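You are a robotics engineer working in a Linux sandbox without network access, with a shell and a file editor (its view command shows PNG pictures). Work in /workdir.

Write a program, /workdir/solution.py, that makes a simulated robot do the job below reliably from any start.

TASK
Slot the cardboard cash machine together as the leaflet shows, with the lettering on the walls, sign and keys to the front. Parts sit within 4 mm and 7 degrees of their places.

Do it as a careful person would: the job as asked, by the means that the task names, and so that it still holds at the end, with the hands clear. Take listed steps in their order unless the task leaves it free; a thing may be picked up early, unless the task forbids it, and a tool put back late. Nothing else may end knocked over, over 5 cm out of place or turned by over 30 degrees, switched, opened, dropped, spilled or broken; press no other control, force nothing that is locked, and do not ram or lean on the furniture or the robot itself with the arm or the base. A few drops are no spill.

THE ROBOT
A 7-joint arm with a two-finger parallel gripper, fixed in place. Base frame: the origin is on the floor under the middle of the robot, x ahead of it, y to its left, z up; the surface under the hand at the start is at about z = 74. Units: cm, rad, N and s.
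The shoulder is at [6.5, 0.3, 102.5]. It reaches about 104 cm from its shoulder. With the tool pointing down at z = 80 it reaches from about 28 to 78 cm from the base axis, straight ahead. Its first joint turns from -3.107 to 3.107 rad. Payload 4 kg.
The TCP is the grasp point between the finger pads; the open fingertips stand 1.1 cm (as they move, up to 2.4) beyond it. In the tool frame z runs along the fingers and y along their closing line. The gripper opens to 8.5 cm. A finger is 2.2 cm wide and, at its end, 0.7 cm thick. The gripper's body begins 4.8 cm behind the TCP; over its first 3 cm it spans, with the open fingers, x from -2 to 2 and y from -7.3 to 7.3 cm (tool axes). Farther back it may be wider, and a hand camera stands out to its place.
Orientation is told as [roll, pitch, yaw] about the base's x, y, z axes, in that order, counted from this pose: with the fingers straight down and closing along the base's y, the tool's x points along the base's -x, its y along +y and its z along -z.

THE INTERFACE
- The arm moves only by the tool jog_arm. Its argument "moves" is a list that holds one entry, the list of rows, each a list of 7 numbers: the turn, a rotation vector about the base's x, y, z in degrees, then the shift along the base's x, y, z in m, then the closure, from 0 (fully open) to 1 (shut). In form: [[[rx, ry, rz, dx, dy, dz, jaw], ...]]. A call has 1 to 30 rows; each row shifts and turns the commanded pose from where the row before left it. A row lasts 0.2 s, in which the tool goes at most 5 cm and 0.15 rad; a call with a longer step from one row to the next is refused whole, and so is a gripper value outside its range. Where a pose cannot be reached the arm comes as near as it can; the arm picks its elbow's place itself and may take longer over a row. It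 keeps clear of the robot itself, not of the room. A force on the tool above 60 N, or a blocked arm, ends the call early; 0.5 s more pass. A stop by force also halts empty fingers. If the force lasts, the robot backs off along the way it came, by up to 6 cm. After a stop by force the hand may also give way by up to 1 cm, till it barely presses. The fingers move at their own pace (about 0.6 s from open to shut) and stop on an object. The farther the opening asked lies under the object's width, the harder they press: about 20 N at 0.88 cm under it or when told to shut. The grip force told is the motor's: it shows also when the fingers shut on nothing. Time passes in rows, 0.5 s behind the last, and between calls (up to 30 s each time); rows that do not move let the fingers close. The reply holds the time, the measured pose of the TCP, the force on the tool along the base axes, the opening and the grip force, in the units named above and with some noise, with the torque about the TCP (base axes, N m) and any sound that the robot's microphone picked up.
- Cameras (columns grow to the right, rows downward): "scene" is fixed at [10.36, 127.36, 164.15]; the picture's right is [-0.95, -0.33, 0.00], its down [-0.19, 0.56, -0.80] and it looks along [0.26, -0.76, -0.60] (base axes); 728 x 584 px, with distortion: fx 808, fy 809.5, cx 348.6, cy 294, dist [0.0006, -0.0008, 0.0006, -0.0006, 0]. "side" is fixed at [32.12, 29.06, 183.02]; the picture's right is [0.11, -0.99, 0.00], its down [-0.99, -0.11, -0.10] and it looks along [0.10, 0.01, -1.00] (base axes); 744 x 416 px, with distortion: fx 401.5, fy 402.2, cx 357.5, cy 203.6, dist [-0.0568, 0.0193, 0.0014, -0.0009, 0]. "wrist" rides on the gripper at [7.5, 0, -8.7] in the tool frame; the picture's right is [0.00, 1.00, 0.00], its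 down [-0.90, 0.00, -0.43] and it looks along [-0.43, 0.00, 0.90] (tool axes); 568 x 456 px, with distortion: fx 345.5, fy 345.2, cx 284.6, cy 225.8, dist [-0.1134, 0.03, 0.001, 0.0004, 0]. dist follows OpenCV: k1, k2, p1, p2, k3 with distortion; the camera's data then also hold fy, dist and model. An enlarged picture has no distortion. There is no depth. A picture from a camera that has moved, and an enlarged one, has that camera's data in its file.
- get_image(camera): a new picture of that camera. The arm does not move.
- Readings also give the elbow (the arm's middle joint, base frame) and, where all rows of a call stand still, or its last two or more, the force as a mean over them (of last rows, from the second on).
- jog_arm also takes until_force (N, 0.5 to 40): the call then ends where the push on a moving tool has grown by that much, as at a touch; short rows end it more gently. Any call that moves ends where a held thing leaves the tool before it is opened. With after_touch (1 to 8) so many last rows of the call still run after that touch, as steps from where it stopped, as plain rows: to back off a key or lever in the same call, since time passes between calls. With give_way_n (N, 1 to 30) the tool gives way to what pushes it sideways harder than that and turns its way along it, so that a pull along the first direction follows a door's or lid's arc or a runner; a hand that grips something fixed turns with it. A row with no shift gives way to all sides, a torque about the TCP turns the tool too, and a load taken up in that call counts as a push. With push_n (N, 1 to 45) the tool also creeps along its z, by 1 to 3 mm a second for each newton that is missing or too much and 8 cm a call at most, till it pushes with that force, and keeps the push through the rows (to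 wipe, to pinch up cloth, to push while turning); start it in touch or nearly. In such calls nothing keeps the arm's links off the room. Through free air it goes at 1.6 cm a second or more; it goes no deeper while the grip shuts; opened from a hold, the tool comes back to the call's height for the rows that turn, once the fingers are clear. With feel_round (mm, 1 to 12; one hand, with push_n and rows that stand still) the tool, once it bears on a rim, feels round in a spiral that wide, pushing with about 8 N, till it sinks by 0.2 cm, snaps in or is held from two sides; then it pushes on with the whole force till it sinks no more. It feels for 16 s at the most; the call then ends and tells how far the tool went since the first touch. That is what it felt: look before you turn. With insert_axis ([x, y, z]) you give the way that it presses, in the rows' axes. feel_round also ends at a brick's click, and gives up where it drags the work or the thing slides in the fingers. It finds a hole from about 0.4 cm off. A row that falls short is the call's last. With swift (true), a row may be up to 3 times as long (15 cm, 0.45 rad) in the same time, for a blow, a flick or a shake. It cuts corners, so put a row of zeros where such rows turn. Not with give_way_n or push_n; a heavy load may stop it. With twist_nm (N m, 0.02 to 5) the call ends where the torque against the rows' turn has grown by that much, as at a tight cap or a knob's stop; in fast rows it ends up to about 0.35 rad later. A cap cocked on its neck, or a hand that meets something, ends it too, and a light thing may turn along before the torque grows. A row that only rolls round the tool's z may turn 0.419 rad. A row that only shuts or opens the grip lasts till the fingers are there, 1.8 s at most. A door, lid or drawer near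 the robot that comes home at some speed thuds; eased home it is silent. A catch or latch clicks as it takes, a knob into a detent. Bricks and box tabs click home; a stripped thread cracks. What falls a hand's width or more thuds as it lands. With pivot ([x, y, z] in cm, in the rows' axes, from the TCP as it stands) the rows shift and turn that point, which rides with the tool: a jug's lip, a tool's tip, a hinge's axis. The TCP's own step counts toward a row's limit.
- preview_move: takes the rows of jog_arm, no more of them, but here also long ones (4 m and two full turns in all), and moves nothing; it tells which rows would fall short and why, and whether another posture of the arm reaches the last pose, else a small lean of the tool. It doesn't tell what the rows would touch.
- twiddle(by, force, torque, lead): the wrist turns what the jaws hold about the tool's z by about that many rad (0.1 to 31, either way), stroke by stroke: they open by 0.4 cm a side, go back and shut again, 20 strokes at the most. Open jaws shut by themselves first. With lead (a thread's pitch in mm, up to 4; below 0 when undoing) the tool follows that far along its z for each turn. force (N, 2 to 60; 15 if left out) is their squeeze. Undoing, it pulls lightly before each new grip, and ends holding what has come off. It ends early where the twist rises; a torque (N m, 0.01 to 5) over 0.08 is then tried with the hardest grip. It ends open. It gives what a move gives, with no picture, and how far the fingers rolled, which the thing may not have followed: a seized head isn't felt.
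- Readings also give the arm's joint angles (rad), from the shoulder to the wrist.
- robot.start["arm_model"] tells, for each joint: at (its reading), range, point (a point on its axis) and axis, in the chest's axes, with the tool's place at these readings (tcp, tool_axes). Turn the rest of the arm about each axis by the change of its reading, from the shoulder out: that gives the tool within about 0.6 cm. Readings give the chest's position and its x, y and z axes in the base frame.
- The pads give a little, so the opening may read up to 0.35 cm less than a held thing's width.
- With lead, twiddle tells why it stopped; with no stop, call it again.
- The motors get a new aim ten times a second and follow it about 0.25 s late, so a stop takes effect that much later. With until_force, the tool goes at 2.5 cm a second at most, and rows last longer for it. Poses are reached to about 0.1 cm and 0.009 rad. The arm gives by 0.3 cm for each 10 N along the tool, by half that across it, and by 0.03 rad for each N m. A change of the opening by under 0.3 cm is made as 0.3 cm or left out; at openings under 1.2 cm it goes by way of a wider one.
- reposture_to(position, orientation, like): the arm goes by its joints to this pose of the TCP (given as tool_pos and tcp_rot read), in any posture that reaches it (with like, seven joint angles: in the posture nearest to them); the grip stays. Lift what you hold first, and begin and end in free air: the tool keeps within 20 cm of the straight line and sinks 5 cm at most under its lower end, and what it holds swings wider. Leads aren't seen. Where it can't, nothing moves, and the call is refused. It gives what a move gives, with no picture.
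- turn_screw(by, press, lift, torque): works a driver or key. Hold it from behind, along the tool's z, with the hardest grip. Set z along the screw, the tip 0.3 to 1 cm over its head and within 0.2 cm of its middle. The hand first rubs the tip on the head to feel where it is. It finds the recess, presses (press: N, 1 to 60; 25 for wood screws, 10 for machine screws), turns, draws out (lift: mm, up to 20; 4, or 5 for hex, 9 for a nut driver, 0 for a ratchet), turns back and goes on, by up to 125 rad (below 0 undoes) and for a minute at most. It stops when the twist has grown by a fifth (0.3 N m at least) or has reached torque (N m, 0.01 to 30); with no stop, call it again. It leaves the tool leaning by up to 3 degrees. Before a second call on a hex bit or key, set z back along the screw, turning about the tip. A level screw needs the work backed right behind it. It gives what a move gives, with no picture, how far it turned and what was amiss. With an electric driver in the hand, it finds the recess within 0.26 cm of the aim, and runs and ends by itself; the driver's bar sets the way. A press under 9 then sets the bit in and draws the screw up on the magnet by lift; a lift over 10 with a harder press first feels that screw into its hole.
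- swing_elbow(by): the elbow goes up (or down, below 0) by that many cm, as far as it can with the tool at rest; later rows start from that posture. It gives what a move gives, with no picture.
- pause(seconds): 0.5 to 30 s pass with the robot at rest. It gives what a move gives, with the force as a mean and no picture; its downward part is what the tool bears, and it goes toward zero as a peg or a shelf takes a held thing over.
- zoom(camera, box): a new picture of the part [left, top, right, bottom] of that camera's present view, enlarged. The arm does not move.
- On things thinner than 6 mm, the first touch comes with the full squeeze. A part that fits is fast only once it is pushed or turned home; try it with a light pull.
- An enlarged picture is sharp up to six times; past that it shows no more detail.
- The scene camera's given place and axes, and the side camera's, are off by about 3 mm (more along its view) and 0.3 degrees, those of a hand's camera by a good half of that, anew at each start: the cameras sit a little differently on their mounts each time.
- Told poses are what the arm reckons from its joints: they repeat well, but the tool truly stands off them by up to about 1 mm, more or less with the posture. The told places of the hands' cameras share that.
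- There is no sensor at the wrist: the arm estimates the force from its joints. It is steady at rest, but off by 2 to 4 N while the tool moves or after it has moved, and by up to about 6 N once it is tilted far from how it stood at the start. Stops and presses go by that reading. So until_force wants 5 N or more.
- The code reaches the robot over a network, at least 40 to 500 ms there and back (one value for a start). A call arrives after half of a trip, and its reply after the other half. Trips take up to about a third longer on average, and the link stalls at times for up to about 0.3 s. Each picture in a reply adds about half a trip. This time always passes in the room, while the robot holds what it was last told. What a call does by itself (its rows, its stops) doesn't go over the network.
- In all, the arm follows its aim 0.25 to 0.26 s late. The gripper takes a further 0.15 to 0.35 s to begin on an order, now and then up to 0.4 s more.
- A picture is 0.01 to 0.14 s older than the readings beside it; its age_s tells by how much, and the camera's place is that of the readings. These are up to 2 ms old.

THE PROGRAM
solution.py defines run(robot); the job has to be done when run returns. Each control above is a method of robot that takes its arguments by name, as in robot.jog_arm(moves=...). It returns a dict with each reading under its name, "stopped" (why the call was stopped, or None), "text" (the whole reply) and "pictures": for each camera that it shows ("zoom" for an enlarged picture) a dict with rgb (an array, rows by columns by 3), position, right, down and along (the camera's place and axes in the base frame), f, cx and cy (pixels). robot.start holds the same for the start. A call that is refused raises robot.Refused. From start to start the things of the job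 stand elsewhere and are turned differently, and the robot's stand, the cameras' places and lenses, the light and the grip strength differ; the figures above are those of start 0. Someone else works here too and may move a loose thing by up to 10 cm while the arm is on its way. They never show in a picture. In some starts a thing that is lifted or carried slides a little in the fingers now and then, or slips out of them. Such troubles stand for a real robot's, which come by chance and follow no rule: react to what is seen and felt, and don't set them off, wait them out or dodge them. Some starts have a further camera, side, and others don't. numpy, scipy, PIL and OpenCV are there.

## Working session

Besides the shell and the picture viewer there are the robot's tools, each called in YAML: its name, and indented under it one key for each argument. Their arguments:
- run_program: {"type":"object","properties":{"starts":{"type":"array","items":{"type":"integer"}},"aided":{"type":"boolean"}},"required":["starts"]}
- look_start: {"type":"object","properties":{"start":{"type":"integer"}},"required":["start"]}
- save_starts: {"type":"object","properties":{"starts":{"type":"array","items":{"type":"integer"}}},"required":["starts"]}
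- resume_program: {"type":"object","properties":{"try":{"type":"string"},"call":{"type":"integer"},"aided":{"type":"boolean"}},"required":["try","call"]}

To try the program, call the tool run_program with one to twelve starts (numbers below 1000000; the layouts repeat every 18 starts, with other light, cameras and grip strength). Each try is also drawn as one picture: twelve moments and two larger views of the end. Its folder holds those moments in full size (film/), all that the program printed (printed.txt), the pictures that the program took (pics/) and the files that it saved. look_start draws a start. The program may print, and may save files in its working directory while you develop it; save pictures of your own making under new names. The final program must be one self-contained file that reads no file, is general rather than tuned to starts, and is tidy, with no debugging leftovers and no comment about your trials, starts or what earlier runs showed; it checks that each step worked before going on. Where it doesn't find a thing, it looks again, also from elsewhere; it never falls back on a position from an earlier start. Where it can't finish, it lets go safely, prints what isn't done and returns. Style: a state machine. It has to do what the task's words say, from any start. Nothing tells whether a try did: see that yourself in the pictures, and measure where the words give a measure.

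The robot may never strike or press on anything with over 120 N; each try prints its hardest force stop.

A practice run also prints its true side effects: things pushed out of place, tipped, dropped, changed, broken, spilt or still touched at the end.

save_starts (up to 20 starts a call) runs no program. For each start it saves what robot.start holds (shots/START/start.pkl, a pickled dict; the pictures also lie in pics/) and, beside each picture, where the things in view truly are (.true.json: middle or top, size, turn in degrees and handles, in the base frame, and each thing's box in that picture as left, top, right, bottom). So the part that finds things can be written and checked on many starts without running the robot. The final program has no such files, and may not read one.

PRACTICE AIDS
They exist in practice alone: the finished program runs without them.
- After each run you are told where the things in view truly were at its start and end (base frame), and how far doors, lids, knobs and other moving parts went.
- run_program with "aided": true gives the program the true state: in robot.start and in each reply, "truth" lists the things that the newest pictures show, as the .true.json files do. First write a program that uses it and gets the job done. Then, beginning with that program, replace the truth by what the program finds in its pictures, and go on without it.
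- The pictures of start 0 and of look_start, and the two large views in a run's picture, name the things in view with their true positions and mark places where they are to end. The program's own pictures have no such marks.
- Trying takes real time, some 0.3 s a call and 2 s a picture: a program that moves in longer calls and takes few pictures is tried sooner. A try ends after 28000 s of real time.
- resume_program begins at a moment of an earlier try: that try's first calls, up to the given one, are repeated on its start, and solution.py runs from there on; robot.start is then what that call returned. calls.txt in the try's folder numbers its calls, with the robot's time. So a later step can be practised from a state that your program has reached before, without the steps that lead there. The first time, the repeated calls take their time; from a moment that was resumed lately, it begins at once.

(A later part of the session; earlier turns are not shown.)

```bash
cd /workdir && cat src/d_arm.py src/e_plan.py src/e_qgrasp.py
```

```text
# ----------------------------------------------------------------------------
# The arm
# ----------------------------------------------------------------------------

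DOWN = np.diag([-1.0, 1.0, -1.0])
UPPER_ARM, FOREARM, WRIST = 42.08, 31.43, 30.95
FIRM = 15.0


class Setback(Exception):
    """A step did not work as planned."""


@lru_cache(None)
def limb(length):
    return Shape(Prism('z', -5, length + 5, circle(0, 0, 12, 8)))


class Chain:
    """The arm's kinematics, from the model that the robot tells."""

    def __init__(self, start):
        model = start['arm_model']
        chest = pose(start['chest position'], np.array(start['chest axes']).T)
        self.at, self.range = np.array(model['at']), np.array(model['range'])
        self.points = apply(chest, model['point'])
        self.axes = unit(np.array(model['axis']) @ chest[:3, :3].T)
        self.tool = chest @ pose(model['tcp'], Rotation.from_matrix(np.array(model['tool_axes']).T).as_matrix())
        self.shoulder = np.r_[self.points[0, :2], self.points[1, 2]]

    def stretch(self, tools):
        """For tool poses and a raised elbow: the wrist's distance from the shoulder, its bend and its roll."""
        y, z = tools[..., :3, 1], tools[..., :3, 2]
        out = tools[..., :3, 3] - WRIST * z - self.shoulder
        distance = norm(out, axis=-1, keepdims=True)
        up = unit(Z - unit(out) * unit(out)[..., 2:])
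        along = (FOREARM ** 2 - UPPER_ARM ** 2 + distance ** 2) / (2 * distance)
        forearm = unit(along * unit(out) - np.sqrt((FOREARM ** 2 - along ** 2).clip(0)) * up)
        hinge = np.cross(up, out)
        hinge = unit(hinge - (forearm + z) * (hinge * z).sum(-1, keepdims=True)
                     / (1 + (forearm * z).sum(-1, keepdims=True)))
        roll = np.arctan2((np.cross(hinge, y) * z).sum(-1), -(hinge * y).sum(-1))
        swivel = np.cross(forearm, z)
        roll_alone = np.arctan2((np.cross(swivel, y) * z).sum(-1), -(swivel * y).sum(-1))
        bend = np.arccos((forearm * z).sum(-1).clip(-1, 1))
        return distance[..., 0], bend, np.where(bend > 0.5, roll_alone, roll)

    def within_reach(self, T, nearest, farthest):
        """The pose, shifted level toward the shoulder or away from it as far as the reach demands."""
        out = T[:3, 3] - WRIST * T[:3, 2] - self.shoulder
        level = np.sqrt(max(np.clip(norm(out), nearest, farthest) ** 2 - out[2] ** 2, 0))
        return shifted(T, np.r_[unit(out[:2]) * level - out[:2], 0])

    def forward(self, joints):
        """The tool's pose, and a point on each joint's axis with its direction."""
        T, points, axes = np.eye(4), [], []
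        for p, a, R in zip(self.points, self.axes,
                           Rotation.from_rotvec(self.axes * (joints - self.at)[:, None]).as_matrix()):
            points.append(apply(T, p))
            axes.append(T[:3, :3] @ a)
            T = T @ pose(p - R @ p, R)
        return T @ self.tool, np.array(points), np.array(axes)

    def limbs(self, joints):
        """The arm's links as bodies, from the stand to the wrist."""
        points = self.forward(joints)[1]
        ends = [self.shoulder - 40 * Z, self.shoulder, points[3], points[5]]
        return [(limb(round(norm(b - a))), pose(a, Rotation.align_vectors([b - a], [Z])[0].as_matrix()))
                for a, b in zip(ends, ends[1:])]

    def solve(self, goal, joints):
        """Joint angles near the given ones that reach the goal, or None."""
        for _ in range(80):
            T, points, axes = self.forward(joints)
            error = np.r_[(goal - T)[:3, 3] / 30, Rotation.from_matrix(goal[:3, :3] @ T[:3, :3].T).as_rotvec()]
            if norm(error) < 0.001:
                return joints
            J = np.vstack([np.cross(axes, T[:3, 3] - points).T / 30, axes.T])
            change = J.T @ np.linalg.solve(J @ J.T + 1e-4 * np.eye(6), error)
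            joints = np.clip(joints + change * min(1, 0.3 / np.abs(change).max()), *self.range.T)
        return None

    def upright(self, goal):
        """A posture for the goal with the elbow up and the joints clear of their stops."""
        heading = np.arctan2(*(goal[:2, 3] - self.shoulder[:2])[::-1])
        found = [self.solve(goal, np.array([heading + e / 2, 0.6, e, 1.2, -e / 2, 1.2, last]))
                 for e in (0, 0.5, -0.5) for last in (-2, 0, 2)]
        return min((q for q in found if q is not None), default=None, key=lambda q: abs(q[2]) + 0.2 * abs(q[4])
                   - 4 * min(0.3, np.minimum(q - self.range[:, 0], self.range[:, 1] - q).min()))


class Arm:
    """Moves the tool through poses, and keeps the latest readings."""

    def __init__(self, robot):
        self.robot, self.chain, self.jaw = robot, Chain(robot.start), 0.0
        self.stiffnesses = []
        self.note(robot.start)

    def note(self, reply):
        self.tool = pose(reply['tool_pos'], Rotation.from_euler('xyz', reply['tcp_rot']).as_matrix() @ DOWN)
        self.reading, self.joints = self.tool, np.array(reply['joint angles'])
        self.width, self.squeeze = reply['gripper_width'], reply['grip_force']

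    def rows(self, poses, stride, radians):
        rows, last = [], self.tool
        for T in poses:
            shift = (T - last)[:3, 3]
            rotation = Rotation.from_matrix(T[:3, :3] @ last[:3, :3].T).as_rotvec()
            n = max(1, int(np.ceil(max(norm(shift) / stride, norm(rotation) / radians))))
            rows += [np.r_[np.degrees(rotation) / n, shift / 100 / n, self.jaw].tolist()] * n
            last = T
        return rows

    def reaches(self, way, then=()):
        """Whether the arm can follow the way, and then go through further poses."""
        rows = self.rows([*thinned(np.array(way), 30 - len(then)), *then], 100, 3.2)
        return 'fall short' not in self.robot.preview_move(moves=[rows])['text']

    def move(self, *poses, stride=4.6, **options):
        """Go through the poses. Tells whether nothing stopped the arm."""
        rows = self.rows(poses, stride, 0.145)
        for i in range(0, len(rows), 30):
            reply = self.robot.jog_arm(moves=[rows[i:i + 30]], **options)
            self.note(reply)
            if reply['stopped'] or 'out of reach' in reply['text']:
                return False
        return True

    def set_jaw(self, width):
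        """The opening for the moves to come; at 0 the fingers shut on what is between them."""
        self.jaw = float(np.clip(1 - width / 8.55, 0, 1)) if width < OPEN else 0.0

    def grip(self, width):
        self.set_jaw(width)
        self.move(self.tool)

    def pinch(self, width):
        """Close on a thing with a force that card can bear. Tells whether the fingers hold it.

        The force grows with how far the opening lies under the width; each grip shows how fast.
        """
        under = FIRM / np.median(self.stiffnesses or [60])
        for _ in range(3):
            self.grip(width - 0.045 - under)
            if self.squeeze < 1.5 or not max(0.12, width - 0.4) < self.width < width + 0.25:
                return False
            if self.jaw < 1:
                self.stiffnesses.append(np.clip(self.squeeze / under, 17, 80))
            if self.squeeze > 0.6 * FIRM:
                break
            under = min(under * FIRM / self.squeeze, under + 0.5)
            self.grip(width + 0.4)
        return self.squeeze > 3

    def reposture(self, goal):
        joints = self.chain.upright(goal)
        if joints is None:
            raise Setback('no posture reaches the goal')
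        angles = Rotation.from_matrix(goal[:3, :3] @ DOWN).as_euler('xyz')
        self.note(self.robot.reposture_to(position=goal[:3, 3].tolist(), orientation=angles.tolist(),
                                          like=joints.tolist()))


class Eyes:
    """Takes pictures, and keeps what is known of the cameras' true poses."""

    def __init__(self, robot, arm):
        self.robot, self.arm = robot, arm
        self.lenses = {name: View(robot.start['pictures'][name]) for name in ('wrist', 'scene')}
        self.mounts = {name: np.eye(4) for name in self.lenses}
        self.on_hand, self.discords = inv(arm.tool) @ self.lenses['wrist'].told, []

    def camera(self, name, tool):
        return (tool @ self.on_hand if name == 'wrist' else self.lenses[name].told) @ self.mounts[name]

    def pixels(self, name, points, tool):
        return self.lenses[name].project(points, self.camera(name, tool))

    def discord(self, position):
        """How far the hand camera's told places steadily lie from where the arm's readings put them."""
        tool = self.arm.reading
        self.discords.append(np.c_[tool[:3, :3], np.eye(3), position - (tool @ self.on_hand)[:3, 3]])
        rows = np.vstack(self.discords)
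        return rows[-3:, :6] @ np.linalg.lstsq(rows[:, :6], rows[:, 6], rcond=0.02)[0]

    def look(self, name, points=None):
        """A view of a camera: whole, or enlarged round the points."""
        if points is None:
            picture = self.robot.get_image(camera=name)['pictures'][name]
        else:
            size = self.lenses[name].size
            pixels = self.pixels(name, points, self.arm.tool).clip(0, size)
            low, high = pixels.min(0), pixels.max(0)
            half = size * np.clip(((high - low + 8) / size).max(), 1 / 6, 0.98) / 2
            middle = np.clip((low + high) / 2, half, size - half)
            box = np.rint(np.r_[middle - half, middle + half]).astype(int).tolist()
            picture = self.robot.zoom(camera=name, box=box)['pictures']['zoom']
        if name == 'wrist':
            picture = {**picture, 'position': picture['position'] - self.discord(np.array(picture['position']))}
        view = View(picture, self.mounts[name])
        if name == 'wrist':
            self.arm.tool = view.told @ inv(self.on_hand)
        view.hand = [(hand(round(self.arm.width, 1), name != 'wrist'), self.arm.tool)]
        if name != 'wrist':
            view.hand += self.arm.chain.limbs(self.arm.joints)
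        return view


# ----------------------------------------------------------------------------
# Ways through the air
# ----------------------------------------------------------------------------

NEAREST, FARTHEST = 25.5, 73.0
SURFACE = 74.0
CRUISE = SURFACE + 8.5


def swing_and_twist(T):
    """The tool's lean from straight down, as a rotation vector, and its turn about the vertical."""
    lean = unit(np.cross(-Z, T[:3, 2])) * np.arccos(np.clip(-T[2, 2], -1, 1))
    R = Rotation.from_rotvec(-lean).as_matrix() @ T[:3, :3] @ DOWN
    return lean, np.arctan2(R[1, 0], R[0, 0])


class Pilot:
    """Brings the hand, with what it holds, to a pose: up, across and down."""

    def __init__(self, arm):
        self.arm, self.chain = arm, arm.chain

    def legs(self, start, goal, height, turns):
        (lean0, twist0), (lean1, twist1) = swing_and_twist(start), swing_and_twist(goal)
        twist = (twist1 - twist0 + np.pi) % (2 * np.pi) - np.pi + 2 * np.pi * turns
        a, b = (shifted(T, (0, 0, max(0, height - T[2, 3]))) for T in (start, goal))
        n = int(np.ceil(max(norm((b - a)[:3, 3]) / 4.2, np.hypot(twist, norm(lean1 - lean0)) / 0.135, 1)))
        far = np.clip(self.chain.stretch(np.array([start, goal]))[0] + (0.5, 0), 71.5, FARTHEST + 0.2)
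        near = np.clip(self.chain.stretch(np.array([start, goal]))[0], 0, 29)

        def limited(T, share):
            return self.chain.within_reach(T, *(np.interp(share, (0, 1), v) for v in (near, far)))

        def vertical(A, B, share):
            count = int(np.ceil(abs(B[2, 3] - A[2, 3]) / 4.2))
            return [limited(between(A, B, (i + 1) / count), share) for i in range(count)]

        across = []
        for s in np.arange(1, n + 1) / n:
            lean = Rotation.from_rotvec(lean0 + s * (lean1 - lean0)).as_matrix()
            across.append(limited(pose((a + s * (b - a))[:3, 3],
                                       lean @ turn(Z, np.degrees(twist0 + s * twist)) @ DOWN), s))
        return vertical(start, a, 0), across, vertical(b, goal, 1)

    def plan(self, start, goal, turns, movers, obstacles):
        """The lowest way that is clear. movers: shapes with their poses in the tool's frame."""
        def gaps(T):
            return np.array([obstacles.gap(shape, T @ at, 1.6) for shape, at in movers])

        def hanging(T):
            return T[2, 3] - min(apply(T @ at, shape.corners)[:, 2].min() for shape, at in movers)

        first, last = (np.minimum(gaps(T), 0.4) - 0.12 for T in (start, goal))
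        lowest = max(start[2, 3], goal[2, 3])
        if norm((goal - start)[:2, 3]) > 4:
            lowest = max(lowest, CRUISE + max(hanging(start), hanging(goal)))
        for height in lowest + np.arange(0, 32, 2.0):
            up, across, down = self.legs(start, goal, height, turns)
            legs = (([start, *up][-1:] + across, 1.5), (up, first), (down, last))
            if all((gaps(T) > need).all() for leg, need in legs for T in leg):
                return [*up, *up[-1:], *across, *across[-1:], *down][:-1] + [goal]
        return None

    def ways(self, goal):
        """Whole turns to add to the shortest twist, the likeliest first."""
        start = self.arm.tool
        twist = (swing_and_twist(goal)[1] - swing_and_twist(start)[1] + np.pi) % (2 * np.pi) - np.pi
        wrists = [T[:3, 3] - WRIST * T[:3, 2] - self.chain.shoulder for T in (start, goal)]
        heading = np.diff(np.unwrap([np.arctan2(w[1], w[0]) for w in wrists]))[0]
        roll = self.arm.joints[6] + self.arm.joints[4] * np.cos(self.arm.joints[5]) + twist - heading
        return sorted((0, -1, 1), key=lambda turns: abs(roll + 2 * np.pi * turns) + 0.1 * abs(turns))[:2]

    def fly(self, goal, obstacles, movers, then=()):
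        """Go to the goal in a posture from which the poses in `then` can be reached."""
        for turns in self.ways(goal):
            way = self.plan(self.arm.tool, goal, turns, movers, obstacles)
            if way and self.arm.reaches(way, then):
                return self.arm.move(*way)
        return self.fly_by_joints(goal, obstacles, movers, then)

    def fly_by_joints(self, goal, obstacles, movers, then):
        """Change the posture high above everything, then come down."""
        height = obstacles.high[1:, 2].max() + 10 + max(norm(s.high - s.low) for s, _ in movers[1:] or [(PADS, 0)])
        high = [self.chain.within_reach(shifted(T, (0, 0, max(0, height - T[2, 3]))), 32, 62)
                for T in (self.arm.tool, goal)]
        way = self.plan(self.arm.tool, high[0], 0, movers, obstacles)
        if way is None or not self.arm.move(*way):
            return False
        self.arm.reposture(high[1])
        way = self.plan(self.arm.tool, goal, 0, movers, obstacles)
        if way is None or not self.arm.reaches(way, then):
            raise Setback('no clear way for the arm')
        return self.arm.move(*way)

    def vantage(self, target, distance, heading, camera):
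        """A tool pose from which the hand's camera has the target above the fingers in its picture."""
        R = turn(Z, heading) @ DOWN
        T = pose(-R @ (distance * unit((-0.25, 0, 1)) + camera[:3, 3]), R)
        axis = np.cross(Z, self.chain.shoulder - target)
        leaning = np.array([pose(target, turn(axis, lean)) @ T for lean in sorted(range(-24, 49, 4), key=abs)])
        reach, bend, _ = self.chain.stretch(leaning)
        return leaning[np.argmax((reach > 30) & (reach < 71) & (bend < 1.9))]


# ----------------------------------------------------------------------------
# Choosing how to hold a part
# ----------------------------------------------------------------------------

STEEPEST = 66
HOVER = 1.2


@lru_cache(None)
def holds(part):
    """Tool poses in the part's frame that pinch it, with their widths and how poorly each one holds."""
    tools, widths, costs = [], [], []
    weight = part.shape.skin[0][:, 0].mean(0)
    for prism, at in part.pinches:
        width = prism.hi - prism.lo
        uv = grid(prism.low + 0.04, prism.high, 0.12, 0)[:, :2]
        uv = uv[prism.encloses(uv)]
        middle = (prism.axes @ apply(inv(at), weight))[:2]
        for angle in np.radians(np.arange(0, 360, 7.5)):
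            ahead, aside = np.array([np.cos(angle), np.sin(angle)]), np.array([-np.sin(angle), np.cos(angle)])
            s, t = uv @ ahead, uv @ aside
            z = np.r_[ahead, 0] @ prism.axes
            for offset in (t.min() + t.max()) / 2 + np.arange(-12, 13) * np.clip(np.ptp(t) / 8, 0.4, 0.9):
                strip = np.abs(t - offset) < 1.05
                for depth in (0.6, 0.8, 1.05, 1.4, 1.8, 2.3, 2.8) if strip.any() else ():
                    reach = s[strip].min() + depth
                    patch = uv[strip & (s < reach - 0.1)]
                    if len(patch) < 14 or reach > s[strip].max() + 0.6:
                        continue
                    centre = patch.mean(0)
                    cost = 0.5 / norm(patch.std(0)) + 0.1 * norm(centre - middle) \
                        + 0.8 * abs(centre @ aside - offset) + 0.3 * max(0, reach - centre @ ahead - 1.3)
                    tcp = np.r_[ahead * (reach - tip(width)) + aside * offset, 0] @ prism.axes
                    for y in (prism.axes[2], -prism.axes[2]):
                        tools.append(at @ pose(tcp, np.c_[np.cross(y, z), y, z]))
                        widths.append(width)
                        costs.append(cost)
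    return np.array(tools), np.array(widths), np.array(costs)


class Grasp:
    """tool: the tool's pose in the part's frame. taken, goal: the part's poses when gripped and when let go.

    way: the part's offsets from the goal as it goes in. opening, release: the openings before and after.
    """

    def __init__(self, tool, width, taken, goal, way, opening, release, cost):
        self.tool, self.width, self.taken, self.goal, self.way = tool, width, taken, goal, way
        self.opening, self.release, self.cost = opening, release, cost


def along(way, height):
    """The offset at a height of a way that leads down."""
    return np.r_[[np.interp(height, way[::-1, 2], way[::-1, i]) for i in (0, 1)], height]


def strain(chain, tools):
    """How awkward each tool pose is for the arm: infinite where it cannot be taken."""
    lean = np.degrees(np.arccos((-tools[:, 2, 2]).clip(-1, 1)))
    reach, bend, roll = chain.stretch(tools)
    cost = 0.004 * lean + 0.12 * (reach - 69.5).clip(0) + 0.08 * (30 - reach).clip(0) \
        + 2 * (bend - 1.8).clip(0) + 0.8 * (np.abs(roll) - 2.3).clip(0)
    return np.where((lean < STEEPEST) & (reach > NEAREST) & (reach < FARTHEST) & (bend < 1.98), cost, np.inf)


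def room(obstacles, opening, poses):
    """The least gap, up to 0.5 cm, that the hand leaves at any of the poses."""
    shape, least = hand(round(min(opening, OPEN), 1)), 0.5
    for T in poses:
        least = min(least, obstacles.gap(shape, T, 0.5)) if least > 0.1 else least
    return least


def best_opening(obstacles, tool, width, gaps):
    """The most room that the open hand can have on its way in to a pose, and the opening for it."""
    way = [tool @ pose((0, 0, -back)) for back in (0, 1.5, 3.5)]
    most, opening = max((round(room(obstacles, w, way), 2), -w) for w in np.clip(width + 2 * np.array(gaps), 1.3, OPEN))
    return most, -opening


def choose_grasp(chain, part, here, taken, goals, way, bodies):
    """The best grasp that takes the part from here along a way into one of the goals, or None."""
    tools, widths, costs = holds(part)
    tips = np.array([np.c_[np.full_like(widths, x), s * (widths / 2 + y), tip(widths) - z, np.ones_like(widths)]
                     for x, y, z in ((0.75, 0.2, 0), (-0.75, 0.2, 0), (1.1, 0.6, 0.4), (-1.1, 0.6, 0.4))
                     for s in (-1, 1)])
    tips = np.einsum('nij,knj->nki', tools[:, :3], tips)
    others, at_pick, at_taken, *at_goals = (Obstacles([*bodies, *[(part.shape, T)] * (T is not None)])
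                                            for T in (None, here, taken, *goals))

    def priced(T, obstacles, lift, costs):
        costs = costs + (strain(chain, T @ tools) + strain(chain, shifted(T @ tools, lift))) / 2
        usable = np.flatnonzero(np.isfinite(costs))
        if len(usable):
            costs[usable[obstacles.gaps(apply(T, tips[usable]), 0.2).min(1) < 0.12]] = np.inf
        return costs

    @lru_cache(None)
    def picking(i):
        if room(at_taken, widths[i] + 0.3, [taken @ tools[i]]) < 0.12:
            return 0, OPEN
        return best_opening(at_pick, taken @ tools[i], widths[i], (0.3, 0.5, 0.75, 1.1))

    def placing(g, i):
        tool = goals[g] @ tools[i]
        held = room(others, widths[i], [shifted(tool, along(way, z)) for z in np.arange(0, way[0, 2] + 1, 2.0)])
        if held < 0.12:
            return 0, OPEN
        most, opening = best_opening(at_goals[g], tool, widths[i], (0.3, 0.55))
        return min(most, held), opening

    costs = priced(taken, at_taken, 2.5 * Z, costs)
    table = np.array([priced(T, at, way[0] + HOVER * Z, costs + 0.3 * (1 + (T @ tools)[:, 2, 2]))
                      for T, at in zip(goals, at_goals)])
    best = None
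    for flat in np.argsort(table, axis=None)[:min(np.isfinite(table).sum(), 1500)]:
        g, i = np.unravel_index(flat, table.shape)
        if best and table[g, i] > best.cost - 0.05:
            break
        first, opening = picking(i)
        last, release = placing(g, i) if first >= 0.12 else (0, OPEN)
        cost = table[g, i] + 1.5 * sum(max(0, min(0.45, (OPEN - widths[i]) / 2) - r) for r in (first, last))
        if last >= 0.12 and (best is None or cost < best.cost):
            best = Grasp(tools[i], widths[i], taken, goals[g], way, opening, release, cost)
    return best


def tipped(chain, part, here):
    """The pose of a standing panel when it leans a little toward the robot, as its rails allow."""
    normal = part.shape.prisms[0].axes[2]
    toward = normal * np.sign(normal @ apply(inv(here), chain.shoulder))
    foot = pose((0, 0, part.shape.low[2] + 0.4))
    return here @ foot @ pose(R=turn(np.cross(Z, toward), 2.5)) @ inv(foot)
```

```bash
cd /workdir && cat src/f_find.py; sed -n 1,230p src/g_job.py
```

```text
# ----------------------------------------------------------------------------
# Finding things
# ----------------------------------------------------------------------------

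def racked():
    """The kit as it is laid out on its mat, in its own frame."""
    return [(BASE, np.eye(4)), (CUTTING_MAT, np.eye(4)), *((p.shape, p.rack) for p in PARTS if p.rack is not None)]


def find_kit(view):
    """The kit's rough pose, from the blue mat with the brown base on it."""
    xs, ys = np.arange(-70.0, 130), np.arange(-130.0, 130)
    ground = np.stack([*np.meshgrid(xs, ys), np.full((len(ys), len(xs)), SURFACE + 1.5)], -1)
    pixels = view.project(ground)
    rgb = view.sample(pixels) + 8
    blue = np.log(rgb[..., 2] / rgb[..., 0])
    shown = view.shows(pixels)
    blue = (shown & (blue > np.mean(np.percentile(blue[shown], (80, 99.3))))).astype(np.float32)
    around = np.stack([*np.meshgrid(np.arange(-50.0, 51), np.arange(-50.0, 51)), np.zeros((101, 101))], -1)
    guesses = []
    for heading in range(0, 360, 3):
        p = around @ turn(Z, heading)

        def inside(shape, margin):
            return ((p > shape.low - margin) & (p < shape.high + margin))[..., :2].all(-1)

        template = 3.0 * inside(CUTTING_MAT, 0) - 2.0 * inside(CUTTING_MAT, 8) - 4.0 * inside(BASE, 0)
        _, score, _, (i, j) = cv2.minMaxLoc(cv2.matchTemplate(blue, template.astype(np.float32), cv2.TM_CCORR))
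        guesses.append((-score, xs[i + 50], ys[j + 50], heading))
    kit, fits = Group(racked()), []
    for _, x, y, heading in sorted(guesses)[:4]:
        guess = pose((x, y, SURFACE - TABLE), turn(Z, heading))
        rough = Fit(kit, guess, spread((1.5, 1.5, 0.2), (0.1, 0.1, 3)), [view], most=700)
        fits.append(Fit(kit, rough.T, spread(0.3, (0.2, 0.2, 0.4)), [view], most=700))
    return max(fits, key=lambda fit: fit.support)


# Ranges of log(red / green), log(blue / green) and log(brightness), counted from the mat's colour.
COLOURS = {
    'red': ((0.52, 9), (-0.55, 0.25), (-1.3, 9)),
    'yellow': ((0.15, 0.55), (-9, -0.72), (-0.8, 9)),
    'green': ((-0.4, 0.14), (-9, -0.75), (-0.3, 9)),
    'mint': ((-0.05, 0.17), (-0.65, -0.3), (-0.9, 9)),
    'blue': ((-9, -0.1), (-0.1, 0.4), (0.0, 9)),
    'purple': ((0.25, 0.9), (0.1, 9), (-1.2, 9)),
    'orange': ((0.45, 1.1), (-1.1, -0.45), (-0.9, 9)),
    'card': ((0.22, 0.62), (-0.85, -0.36), (-1.3, 9)),
    'white': ((0.06, 0.33), (-0.38, -0.12), (-0.5, 9)),
    'metal': ((0.08, 0.42), (-0.42, -0.04), (-9, 9)),
}


class Tints:
    """How well each pixel of a view goes with each colour, from -1 to 1."""

    def __init__(self, view, kit, bodies):
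        self.view = view
        logs = np.log(view.rgb + 8)
        tone = np.stack([logs[..., 0] - logs[..., 1], logs[..., 2] - logs[..., 1], logs.max(2)], -1)
        ground = apply(kit, grid(CUTTING_MAT.low, CUTTING_MAT.high, 1.0, MAT))
        pixels = view.project(ground)[view.sees(ground, bodies)]
        mat = view.sample(pixels[None], tone)[0] if len(pixels) else np.zeros((0, 3))
        mat = mat[mat[:, 1] - mat[:, 0] > 0.15]
        self.tone = tone - (np.median(mat, 0) if len(mat) > 10 else (-0.14, 0.17, 4.8))
        self.per_cm = view.f[0] / norm(view.onto(view.size / 2, kit[2, 3] + MAT) - view.eye)
        self.maps = {}

    def of(self, colour):
        if colour not in self.maps:
            fits = np.full(self.tone.shape[:2], 0.0)
            if colour in COLOURS:
                low, high = np.array(COLOURS[colour]).T
                fits = (np.minimum(self.tone - low, high - self.tone).min(2) / 0.04).clip(-1, 1)
            if colour == 'white':
                fits = np.minimum(fits, self.standing_out())
            self.maps[colour] = fits.astype(np.float32)
        return self.maps[colour]

    def standing_out(self):
        """How much brighter each pixel is than any long stretch of the picture that it lies in."""
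        light = self.tone[..., 2].astype(np.float32)
        small = cv2.resize(light, None, fx=4 / self.per_cm, fy=4 / self.per_cm, interpolation=cv2.INTER_AREA)
        ground = np.full_like(small, -9)
        for a in np.radians(np.arange(0, 180, 15)):
            dx, dy = round(14 * np.cos(a)), round(14 * np.sin(a))
            line = cv2.line(np.zeros((29, 29), np.uint8), (14 - dx, 14 - dy), (14 + dx, 14 + dy), 1)
            ground = np.maximum(ground, cv2.morphologyEx(small, cv2.MORPH_OPEN, line))
        return ((light - cv2.resize(ground, light.shape[::-1]) - 0.05) / 0.08).clip(-0.1, 1)

    def match(self, shape, poses):
        """For each pose: the share of the shape's skin that shows its colour, less the share that does not."""
        rows, colours = shape.skin
        chosen = thinned(np.flatnonzero(colours != 'any'), 220)
        (points, normals), colours = rows[chosen].transpose(1, 0, 2), colours[chosen]
        R, p = poses[:, :3, :3], poses[:, :3, 3]
        facing = (np.einsum('nij,ni->nj', R, unit(self.view.eye - p)) @ normals.T).clip(0)
        pixels = self.view.project(points @ R.transpose(0, 2, 1) + p[:, None])
        facing *= self.view.shows(pixels) * np.where(np.isin(colours, ('green', 'blue')), 3, 1)
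        return sum((self.view.sample(pixels[:, colours == c], self.of(c)) * facing[:, colours == c]).sum(1)
                   for c in set(colours)) * 4 / len(points)


def grid(low, high, spacing, z):
    x, y = np.meshgrid(*(np.arange(low[i], high[i], spacing) for i in (0, 1)))
    return np.c_[x.ravel(), y.ravel(), np.full(x.size, z)]


ATTITUDES = [np.eye(3), turn(Y, 90), turn(X, 90), turn(Y, -90), turn(X, -90), turn(X, 180)]


def ground_under(points):
    over = [((points > shape.low) & (points < shape.high))[..., :2].all(-1) for shape in (BASE, CUTTING_MAT)]
    return np.select(over, (0.0, MAT), TABLE)


def resting(shape, poses):
    """The poses, in the kit's frame, raised or lowered till the shape touches the base, the mat or the table."""
    points = thinned(shape.edges[:, 0], 240) @ poses[:, :3, :3].transpose(0, 2, 1) + poses[:, None, :3, 3]
    poses = poses.copy()
    poses[:, 2, 3] += (ground_under(points) - points[..., 2]).max(1)
    return poses


def spots(colour, height, tints, kit, bodies):
    """Free places at a height of the kit's frame that show a colour in the views, the likeliest first."""
    points = apply(kit, grid(CUTTING_MAT.low - 14, CUTTING_MAT.high + 14, 0.5, height))
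    total, seen = np.zeros(len(points)), np.zeros(len(points))
    for t in tints:
        fits = t.of(colour).clip(0)
        peak = cv2.GaussianBlur(fits, (0, 0), 0.6 * t.per_cm) - cv2.blur(fits, (int(14 * t.per_cm),) * 2)
        pixels = t.view.project(points)
        shown = t.view.shows(pixels)
        total[shown] += peak[tuple(pixels[shown].astype(int).T[::-1])]
        seen += shown
    worth = total / (seen + 0.7)
    points = points[np.argsort(-worth)[:np.sum(worth > 0.06)]]
    for shape, T in bodies:
        if shape not in (ROOM, CUTTING_MAT):
            points = points[shape.gaps(T, points) > 0.5]
    found = []
    while len(points) and len(found) < 3:
        found.append(apply(inv(kit), points[0]))
        points = points[norm(points - points[0], axis=1) > 3]
    return found


def guesses(shape, attitude, spot, tints, kit):
    """Resting poses that best cover the shape's colours, with the origin of its attitude near a spot."""
    rng = np.random.default_rng(0)

    def scattered(poses, copies, shift, lean, twist):
        poses = np.repeat(poses, copies, 0)
        turns = rng.normal(size=(len(poses), 3)) * np.radians([lean, lean, twist])
        poses[:, :3, :3] = Rotation.from_rotvec(turns).as_matrix() @ poses[:, :3, :3]
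        poses[:, :2, 3] += rng.normal(size=(len(poses), 2)) * shift
        return poses

    found = []
    for heading in range(0, 360, 60):
        poses = (pose(spot, turn(Z, heading)) @ attitude)[None]
        for copies, shift, lean, twist in ((200, 0.9, 3, 20), (15, 0.45, 6, 10), (15, 0.2, 4, 5)):
            poses = resting(shape, np.vstack([poses, scattered(poses, copies, shift, lean, twist)]))
            score = sum(t.match(shape, kit @ poses).clip(0) for t in tints)
            poses = poses[np.argsort(-score)[:8]]
        found.append((score.max(), kit @ poses[0]))
    found.sort(key=lambda f: -f[0])
    return [T for score, T in found[:3] if score > 0.7 * found[0][0]]


def likeness(shape, fit, tints):
    """How well a fitted shape agrees with the views, in its edges and in its colours: about 1 at best."""
    matches = sorted(t.match(shape, fit.T[None])[0] for t in tints)
    return fit.support * np.interp(np.mean(matches[-2:]), (-0.3, 0.15, 1.5), (0, 0.9, 1.2))


def search(part, tints, kit, bodies):
    """The pose of a part that lies anywhere on or near the mat, or None. Upright is tried first."""
    shape, views, obstacles = part.shape, [t.view for t in tints], Obstacles(bodies)
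    rows, colours = shape.skin
    colour = next(c for c in COLOURS if c in colours)
    best, worth = None, 0.55
    for R in ATTITUDES:
        patch = rows[colours == colour, 0] @ R.T
        attitude = pose(-np.r_[patch[:, :2].mean(0), 0], R)
        height = MAT + np.percentile(patch[:, 2], 70) - (shape.corners @ R.T)[:, 2].min()
        for spot in spots(colour, height, tints, kit, bodies):
            for T in guesses(shape, attitude, spot, tints, kit):
                rough = Fit(shape, T, spread(0.25, 6), views, bodies, 120)
                fit = Fit(shape, rough.T, spread(0.1, 3), views, bodies, 120)
                like = likeness(shape, fit, tints)
                if like > worth and obstacles.gap(shape, fit.T, 0.1) > -0.4:
                    best, worth = fit.T, like
            if worth > 0.82:
                return best
        worth += 0.05 * (best is not None and R is ATTITUDES[0])
    return best


# ----------------------------------------------------------------------------
# What is known of the work
# ----------------------------------------------------------------------------

class Bench:
    """The kit's pose, and each part's pose in the kit's frame, kept up to date by looking."""

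    def __init__(self, arm, eyes):
        self.arm, self.eyes = arm, eyes
        self.kit = None
        self.at = {p: p.rack for p in PARTS if p.rack is not None}
        self.fitted = []

    def bodies(self, *without, kit=None):
        """Everything that is known to stand on the table, with its pose."""
        kit = self.kit if kit is None else kit
        return [(shape, kit) for shape in (ROOM, CUTTING_MAT, FIXTURES, BASE)] \
            + [(p.shape, kit @ T) for p, T in self.at.items() if p not in without]

    def unracked(self):
        return [p for p, T in self.at.items() if p not in self.fitted and T is not p.rack]

    def set_scene_camera(self, views):
        fit = Fit(Group(racked()), self.kit, spread(0.4, 0.3, pivot=apply(inv(self.kit), views[0].eye)),
                  views, most=500)
        self.eyes.mounts['scene'] = inv(views[0].told) @ self.kit @ inv(fit.T) @ views[0].T

    def find(self, parts, views):
        """Search the views for parts whose poses are not known."""
        tints = [Tints(view, self.kit, self.bodies()) for view in views]
        for part in parts:
            T = search(part, tints, self.kit, self.bodies())
            if T is not None:
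                self.at[part] = levelled(part.shape, inv(self.kit) @ T)

    def check_loose(self, view, without):
        """Forget the loose parts that the view shows to be gone from their places."""
        tints = Tints(view, self.kit, self.bodies())
        for part in self.unracked():
            T, others = self.kit @ self.at[part], self.bodies(part)
            points = apply(T, thinned(part.shape.edges[:, 0], 60))
            if part is not without and view.sees(points, others).mean() > 0.8:
                fit = Fit(part.shape, T, spread(0.15, 2), [view], others, 120)
                if likeness(part.shape, fit, [tints]) < 0.45:
                    del self.at[part]

    def sight(self, part, view):
        """The part's pose as a close view shows it, or None if it is not there."""
        shape, T, others = part.shape, self.kit @ self.at[part], self.bodies(part)
        axes, upright = T[:3, :3].T @ self.kit[:3, :3], np.abs(self.at[part][2, :3]).max() > 0.9999
        if self.at[part] is part.rack:
            bases = [spread((0.25, 0.25, 0.06), (0.5, 0.2, 0.8))]
        else:
            bases = [spread((s, s, 0.06 if upright else 0.15), (0.2, 0.2, 8 * s) if upright else 8 * s, axes)
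                     for s in (0.4, 0.15)]
        for basis in bases:
            fit = Fit(shape, T, basis, [view], others)
            T = fit.T
        return T if likeness(shape, fit, [Tints(view, self.kit, others)]) > 0.5 else None

    def close_up(self, part, T):
        """Views of a part near its place, and the pose of the kit that they show there."""
        point = part.place[:3, 3] + part.shape.low[2] * Z
        points = np.vstack([apply(T, part.shape.corners),
                            apply(self.kit, point + 4 * np.vstack([X, -X, Y, -Y]) + part.ways[0][0])])
        wrist, scene = (self.eyes.look(name, points) for name in ('wrist', 'scene'))
        firm = [p for p in self.fitted if p.rack is not None and p.shape not in (ROLLER, CARD)]
        frame = Group([(BASE, np.eye(4)), *((p.shape, p.place) for p in firm)])
        others = [(p.shape, self.kit @ at) for p, at in self.at.items() if p not in (*firm, part)]
        others.append((part.shape, T))
        fit = Fit(frame, self.kit, spread((0.15, 0.15, 0.08), (0.08, 0.08, 0.15), pivot=point), [wrist], others, 500)
        if fit.support < 0.5:
            raise Setback('the machine is not where it was')
        aside = Fit(frame, fit.T, spread(0.2, 0.1, pivot=point), [scene], others, 500)
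        scene.T = fit.T @ inv(aside.T) @ scene.T
        return [wrist, scene] if aside.support > 0.6 and aside.count > 60 else [wrist], fit.T

    def in_hand(self, part, T, views, kit):
        """The fit of a held part that was at the pose T, unless it has slid between the pads."""
        tool, bodies = inv(T) @ self.arm.tool, self.bodies(kit=kit)[3:]
        axes, middle = tool[:3, :3], apply(tool, (0, 0, tip(self.arm.width) - 0.8))
        spin = 1.5 if part.shape is DECK else 0.15

        def fitted(guess, shift, degrees):
            basis = spread((shift, 0.025, shift), (min(spin, 0.5), degrees, spin), axes, middle)
            return Fit(part.shape, guess, basis, views, bodies, 400)

        best = fitted(T, 0.08, 0.8)
        for shift, degrees in ((0.35, 4), (1.0, 12)):
            slid = fitted(fitted(T, shift, degrees).T, 0.08, 0.8)
            best = slid if slid.merit > best.merit + 0.03 else best
            if best.support > 0.8:
                break
        return best

    def seat(self, part, T, views, kit):
        """The kit's pose as it would be if the parts that take this one sat just in their places."""
        hosts = [p for p in self.fitted if p.name in part.hosts]
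        if not hosts:
            return kit
        fit = Fit(Group((p.shape, p.place) for p in hosts), kit,
                  spread((0.05, 0.07, 0.03), (0.05, 0.05, 0.2), pivot=part.place[:3, 3]), views,
                  [*self.bodies(part, *hosts, kit=kit)[3:], (part.shape, T)], 400)
        return fit.T if fit.support > 0.5 else kit


def levelled(shape, T):
    """The pose made exact, if the shape lies nearly flat on what is under it."""
    k = np.abs(T[2, :3]).argmax()
    up = T[:3, k] * np.sign(T[2, k])
    flat = T @ np.eye(4)
    flat[:3, :3] = Rotation.align_vectors([Z], [up])[0].as_matrix() @ T[:3, :3]
    flat = resting(shape, flat[None])[0]
    return flat if up[2] > np.cos(np.radians(7)) and abs(flat[2, 3] - T[2, 3]) < 0.3 else T


def misplaced(part, T):
    """How far a pose in the kit's frame is from the part's place, as a share of what is allowed."""
    shift, _ = apart(part.place, T)
    axis = {ROLL: 2, ROLLER: 1}.get(part.shape)
    angle = min(apart(part.place @ twin, T)[1] for twin in part.twins) if axis is None \
        else np.degrees(np.arccos(min(1, abs(T[axis, axis]))))
    return max(shift / 0.4, angle / 7)


class Hunt:
    """The odds of where a seat truly lies, counted from where it was seen."""

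    def __init__(self, play):
        self.play, self.places = np.array(play), grid((-0.39, -0.39), (0.4, 0.4), 0.03, 0)
        r = norm(self.places, axis=1)
        self.odds = np.exp(-0.5 * (r / 0.06) ** 2) + 0.04 * np.exp(-0.5 * (r / 0.18) ** 2)
        self.misses = 0

    def chances(self, aims):
        """For each aim and each place of the seat, the chance that the part goes in."""
        return expit((self.play - np.abs(aims[:, None] - self.places)[..., :2]) / 0.025).prod(2)

    def aim(self):
        return self.places[(self.chances(self.places) @ self.odds).argmax()]

    def missed(self, at):
        self.odds *= 1 - 0.9 * self.chances(at[None])[0]
        self.misses += 1


# ----------------------------------------------------------------------------
# The job, as a state machine: each state does one step and names the next
# ----------------------------------------------------------------------------

PATIENCE = 10
SLIDING = np.array([1, 0, 1, 0, 1, 0])


class Job:
    def __init__(self, robot):
        self.robot, self.arm = robot, Arm(robot)
        self.eyes, self.pilot = Eyes(robot, self.arm), Pilot(self.arm)
        self.bench = Bench(self.arm, self.eyes)
        self.part = self.grasp = self.held = self.goal = self.hunt = self.came_from = None
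        self.staging, self.setbacks, self.looks = False, 0, 0

    def run(self, state):
        while state:
            try:
                state = state()
            except (Setback, self.robot.Refused) as trouble:
                print(f'{self.part.name if self.part else "survey"}: {trouble}')
                self.setbacks += 1
                state = None if state == self.finish else self.recover if self.setbacks < PATIENCE else self.finish

    # Moving

    def vantage(self, point, distance, heading=180):
        """A pose for looking at a point of the kit."""
        kit = self.bench.kit
        ahead = np.degrees(np.arctan2(kit[1, 0], kit[0, 0]))
        return self.pilot.vantage(apply(kit, point), distance, ahead + heading, self.eyes.on_hand)

    def holding(self):
        return self.held is not None and self.arm.squeeze > 2 and self.arm.width > 0.12

    def check_hold(self):
        if not self.holding():
            raise Setback('it has slipped out of the fingers')

    def fly(self, goal, opening=OPEN, then=()):
        if self.held is None:
            self.arm.set_jaw(opening)
            movers = [(hand(round(opening, 1)), np.eye(4))]
        else:
            movers = [(hand(self.grasp.width), np.eye(4)), (self.part.shape, self.held)]
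        if not self.pilot.fly(goal, Obstacles(self.bench.bodies()), movers, then):
            raise Setback('the arm was stopped on its way')

    def backed_off(self, tool, T):
        """The tool's pose drawn back until its fingers are clear of the part at the pose T."""
        part = Obstacles([(self.part.shape, T)])
        poses = [tool @ pose((0, 0, -back)) for back in np.arange(1.0, 10, 0.5)]
        return next((P for P in poses if room(part, 0, [P]) >= 0.5), poses[-1]) @ pose((0, 0, -1.2))

    def way_out(self):
        """The direction in which the held part left where it was."""
        return self.grasp.taken[:3, 2] if self.came_from is self.part.rack else Z

    def foot(self):
        """The middle of the held part's underside when it is at its goal, in its own frame."""
        low = apply(pose(R=self.goal[:3, :3]), self.part.shape.corners)[:, 2].min()
        return self.goal[:3, :3].T @ (low * Z)

    def offset(self):
        """Where the held part's foot is, counted from its goal."""
        return apply(self.arm.tool @ self.held, self.foot()) - apply(self.goal, self.foot())

    def steer(self, offsets, square=False, **options):
        """Take the held part's foot through offsets from its goal. square: also turn the part as it is to sit."""
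        R = (self.goal if square else self.arm.tool @ self.held)[:3, :3]
        origin = apply(self.goal, self.foot()) - R @ self.foot()
        free = self.arm.move(*(pose(origin + d, R) @ inv(self.held) for d in offsets), **options)
        self.check_hold()
        return free

    # Finding the work

    def survey(self):
        """Find the kit, and learn how the cameras truly sit."""
        bench, eyes = self.bench, self.eyes
        scene = eyes.look('scene') if self.setbacks else eyes.lenses['scene']
```

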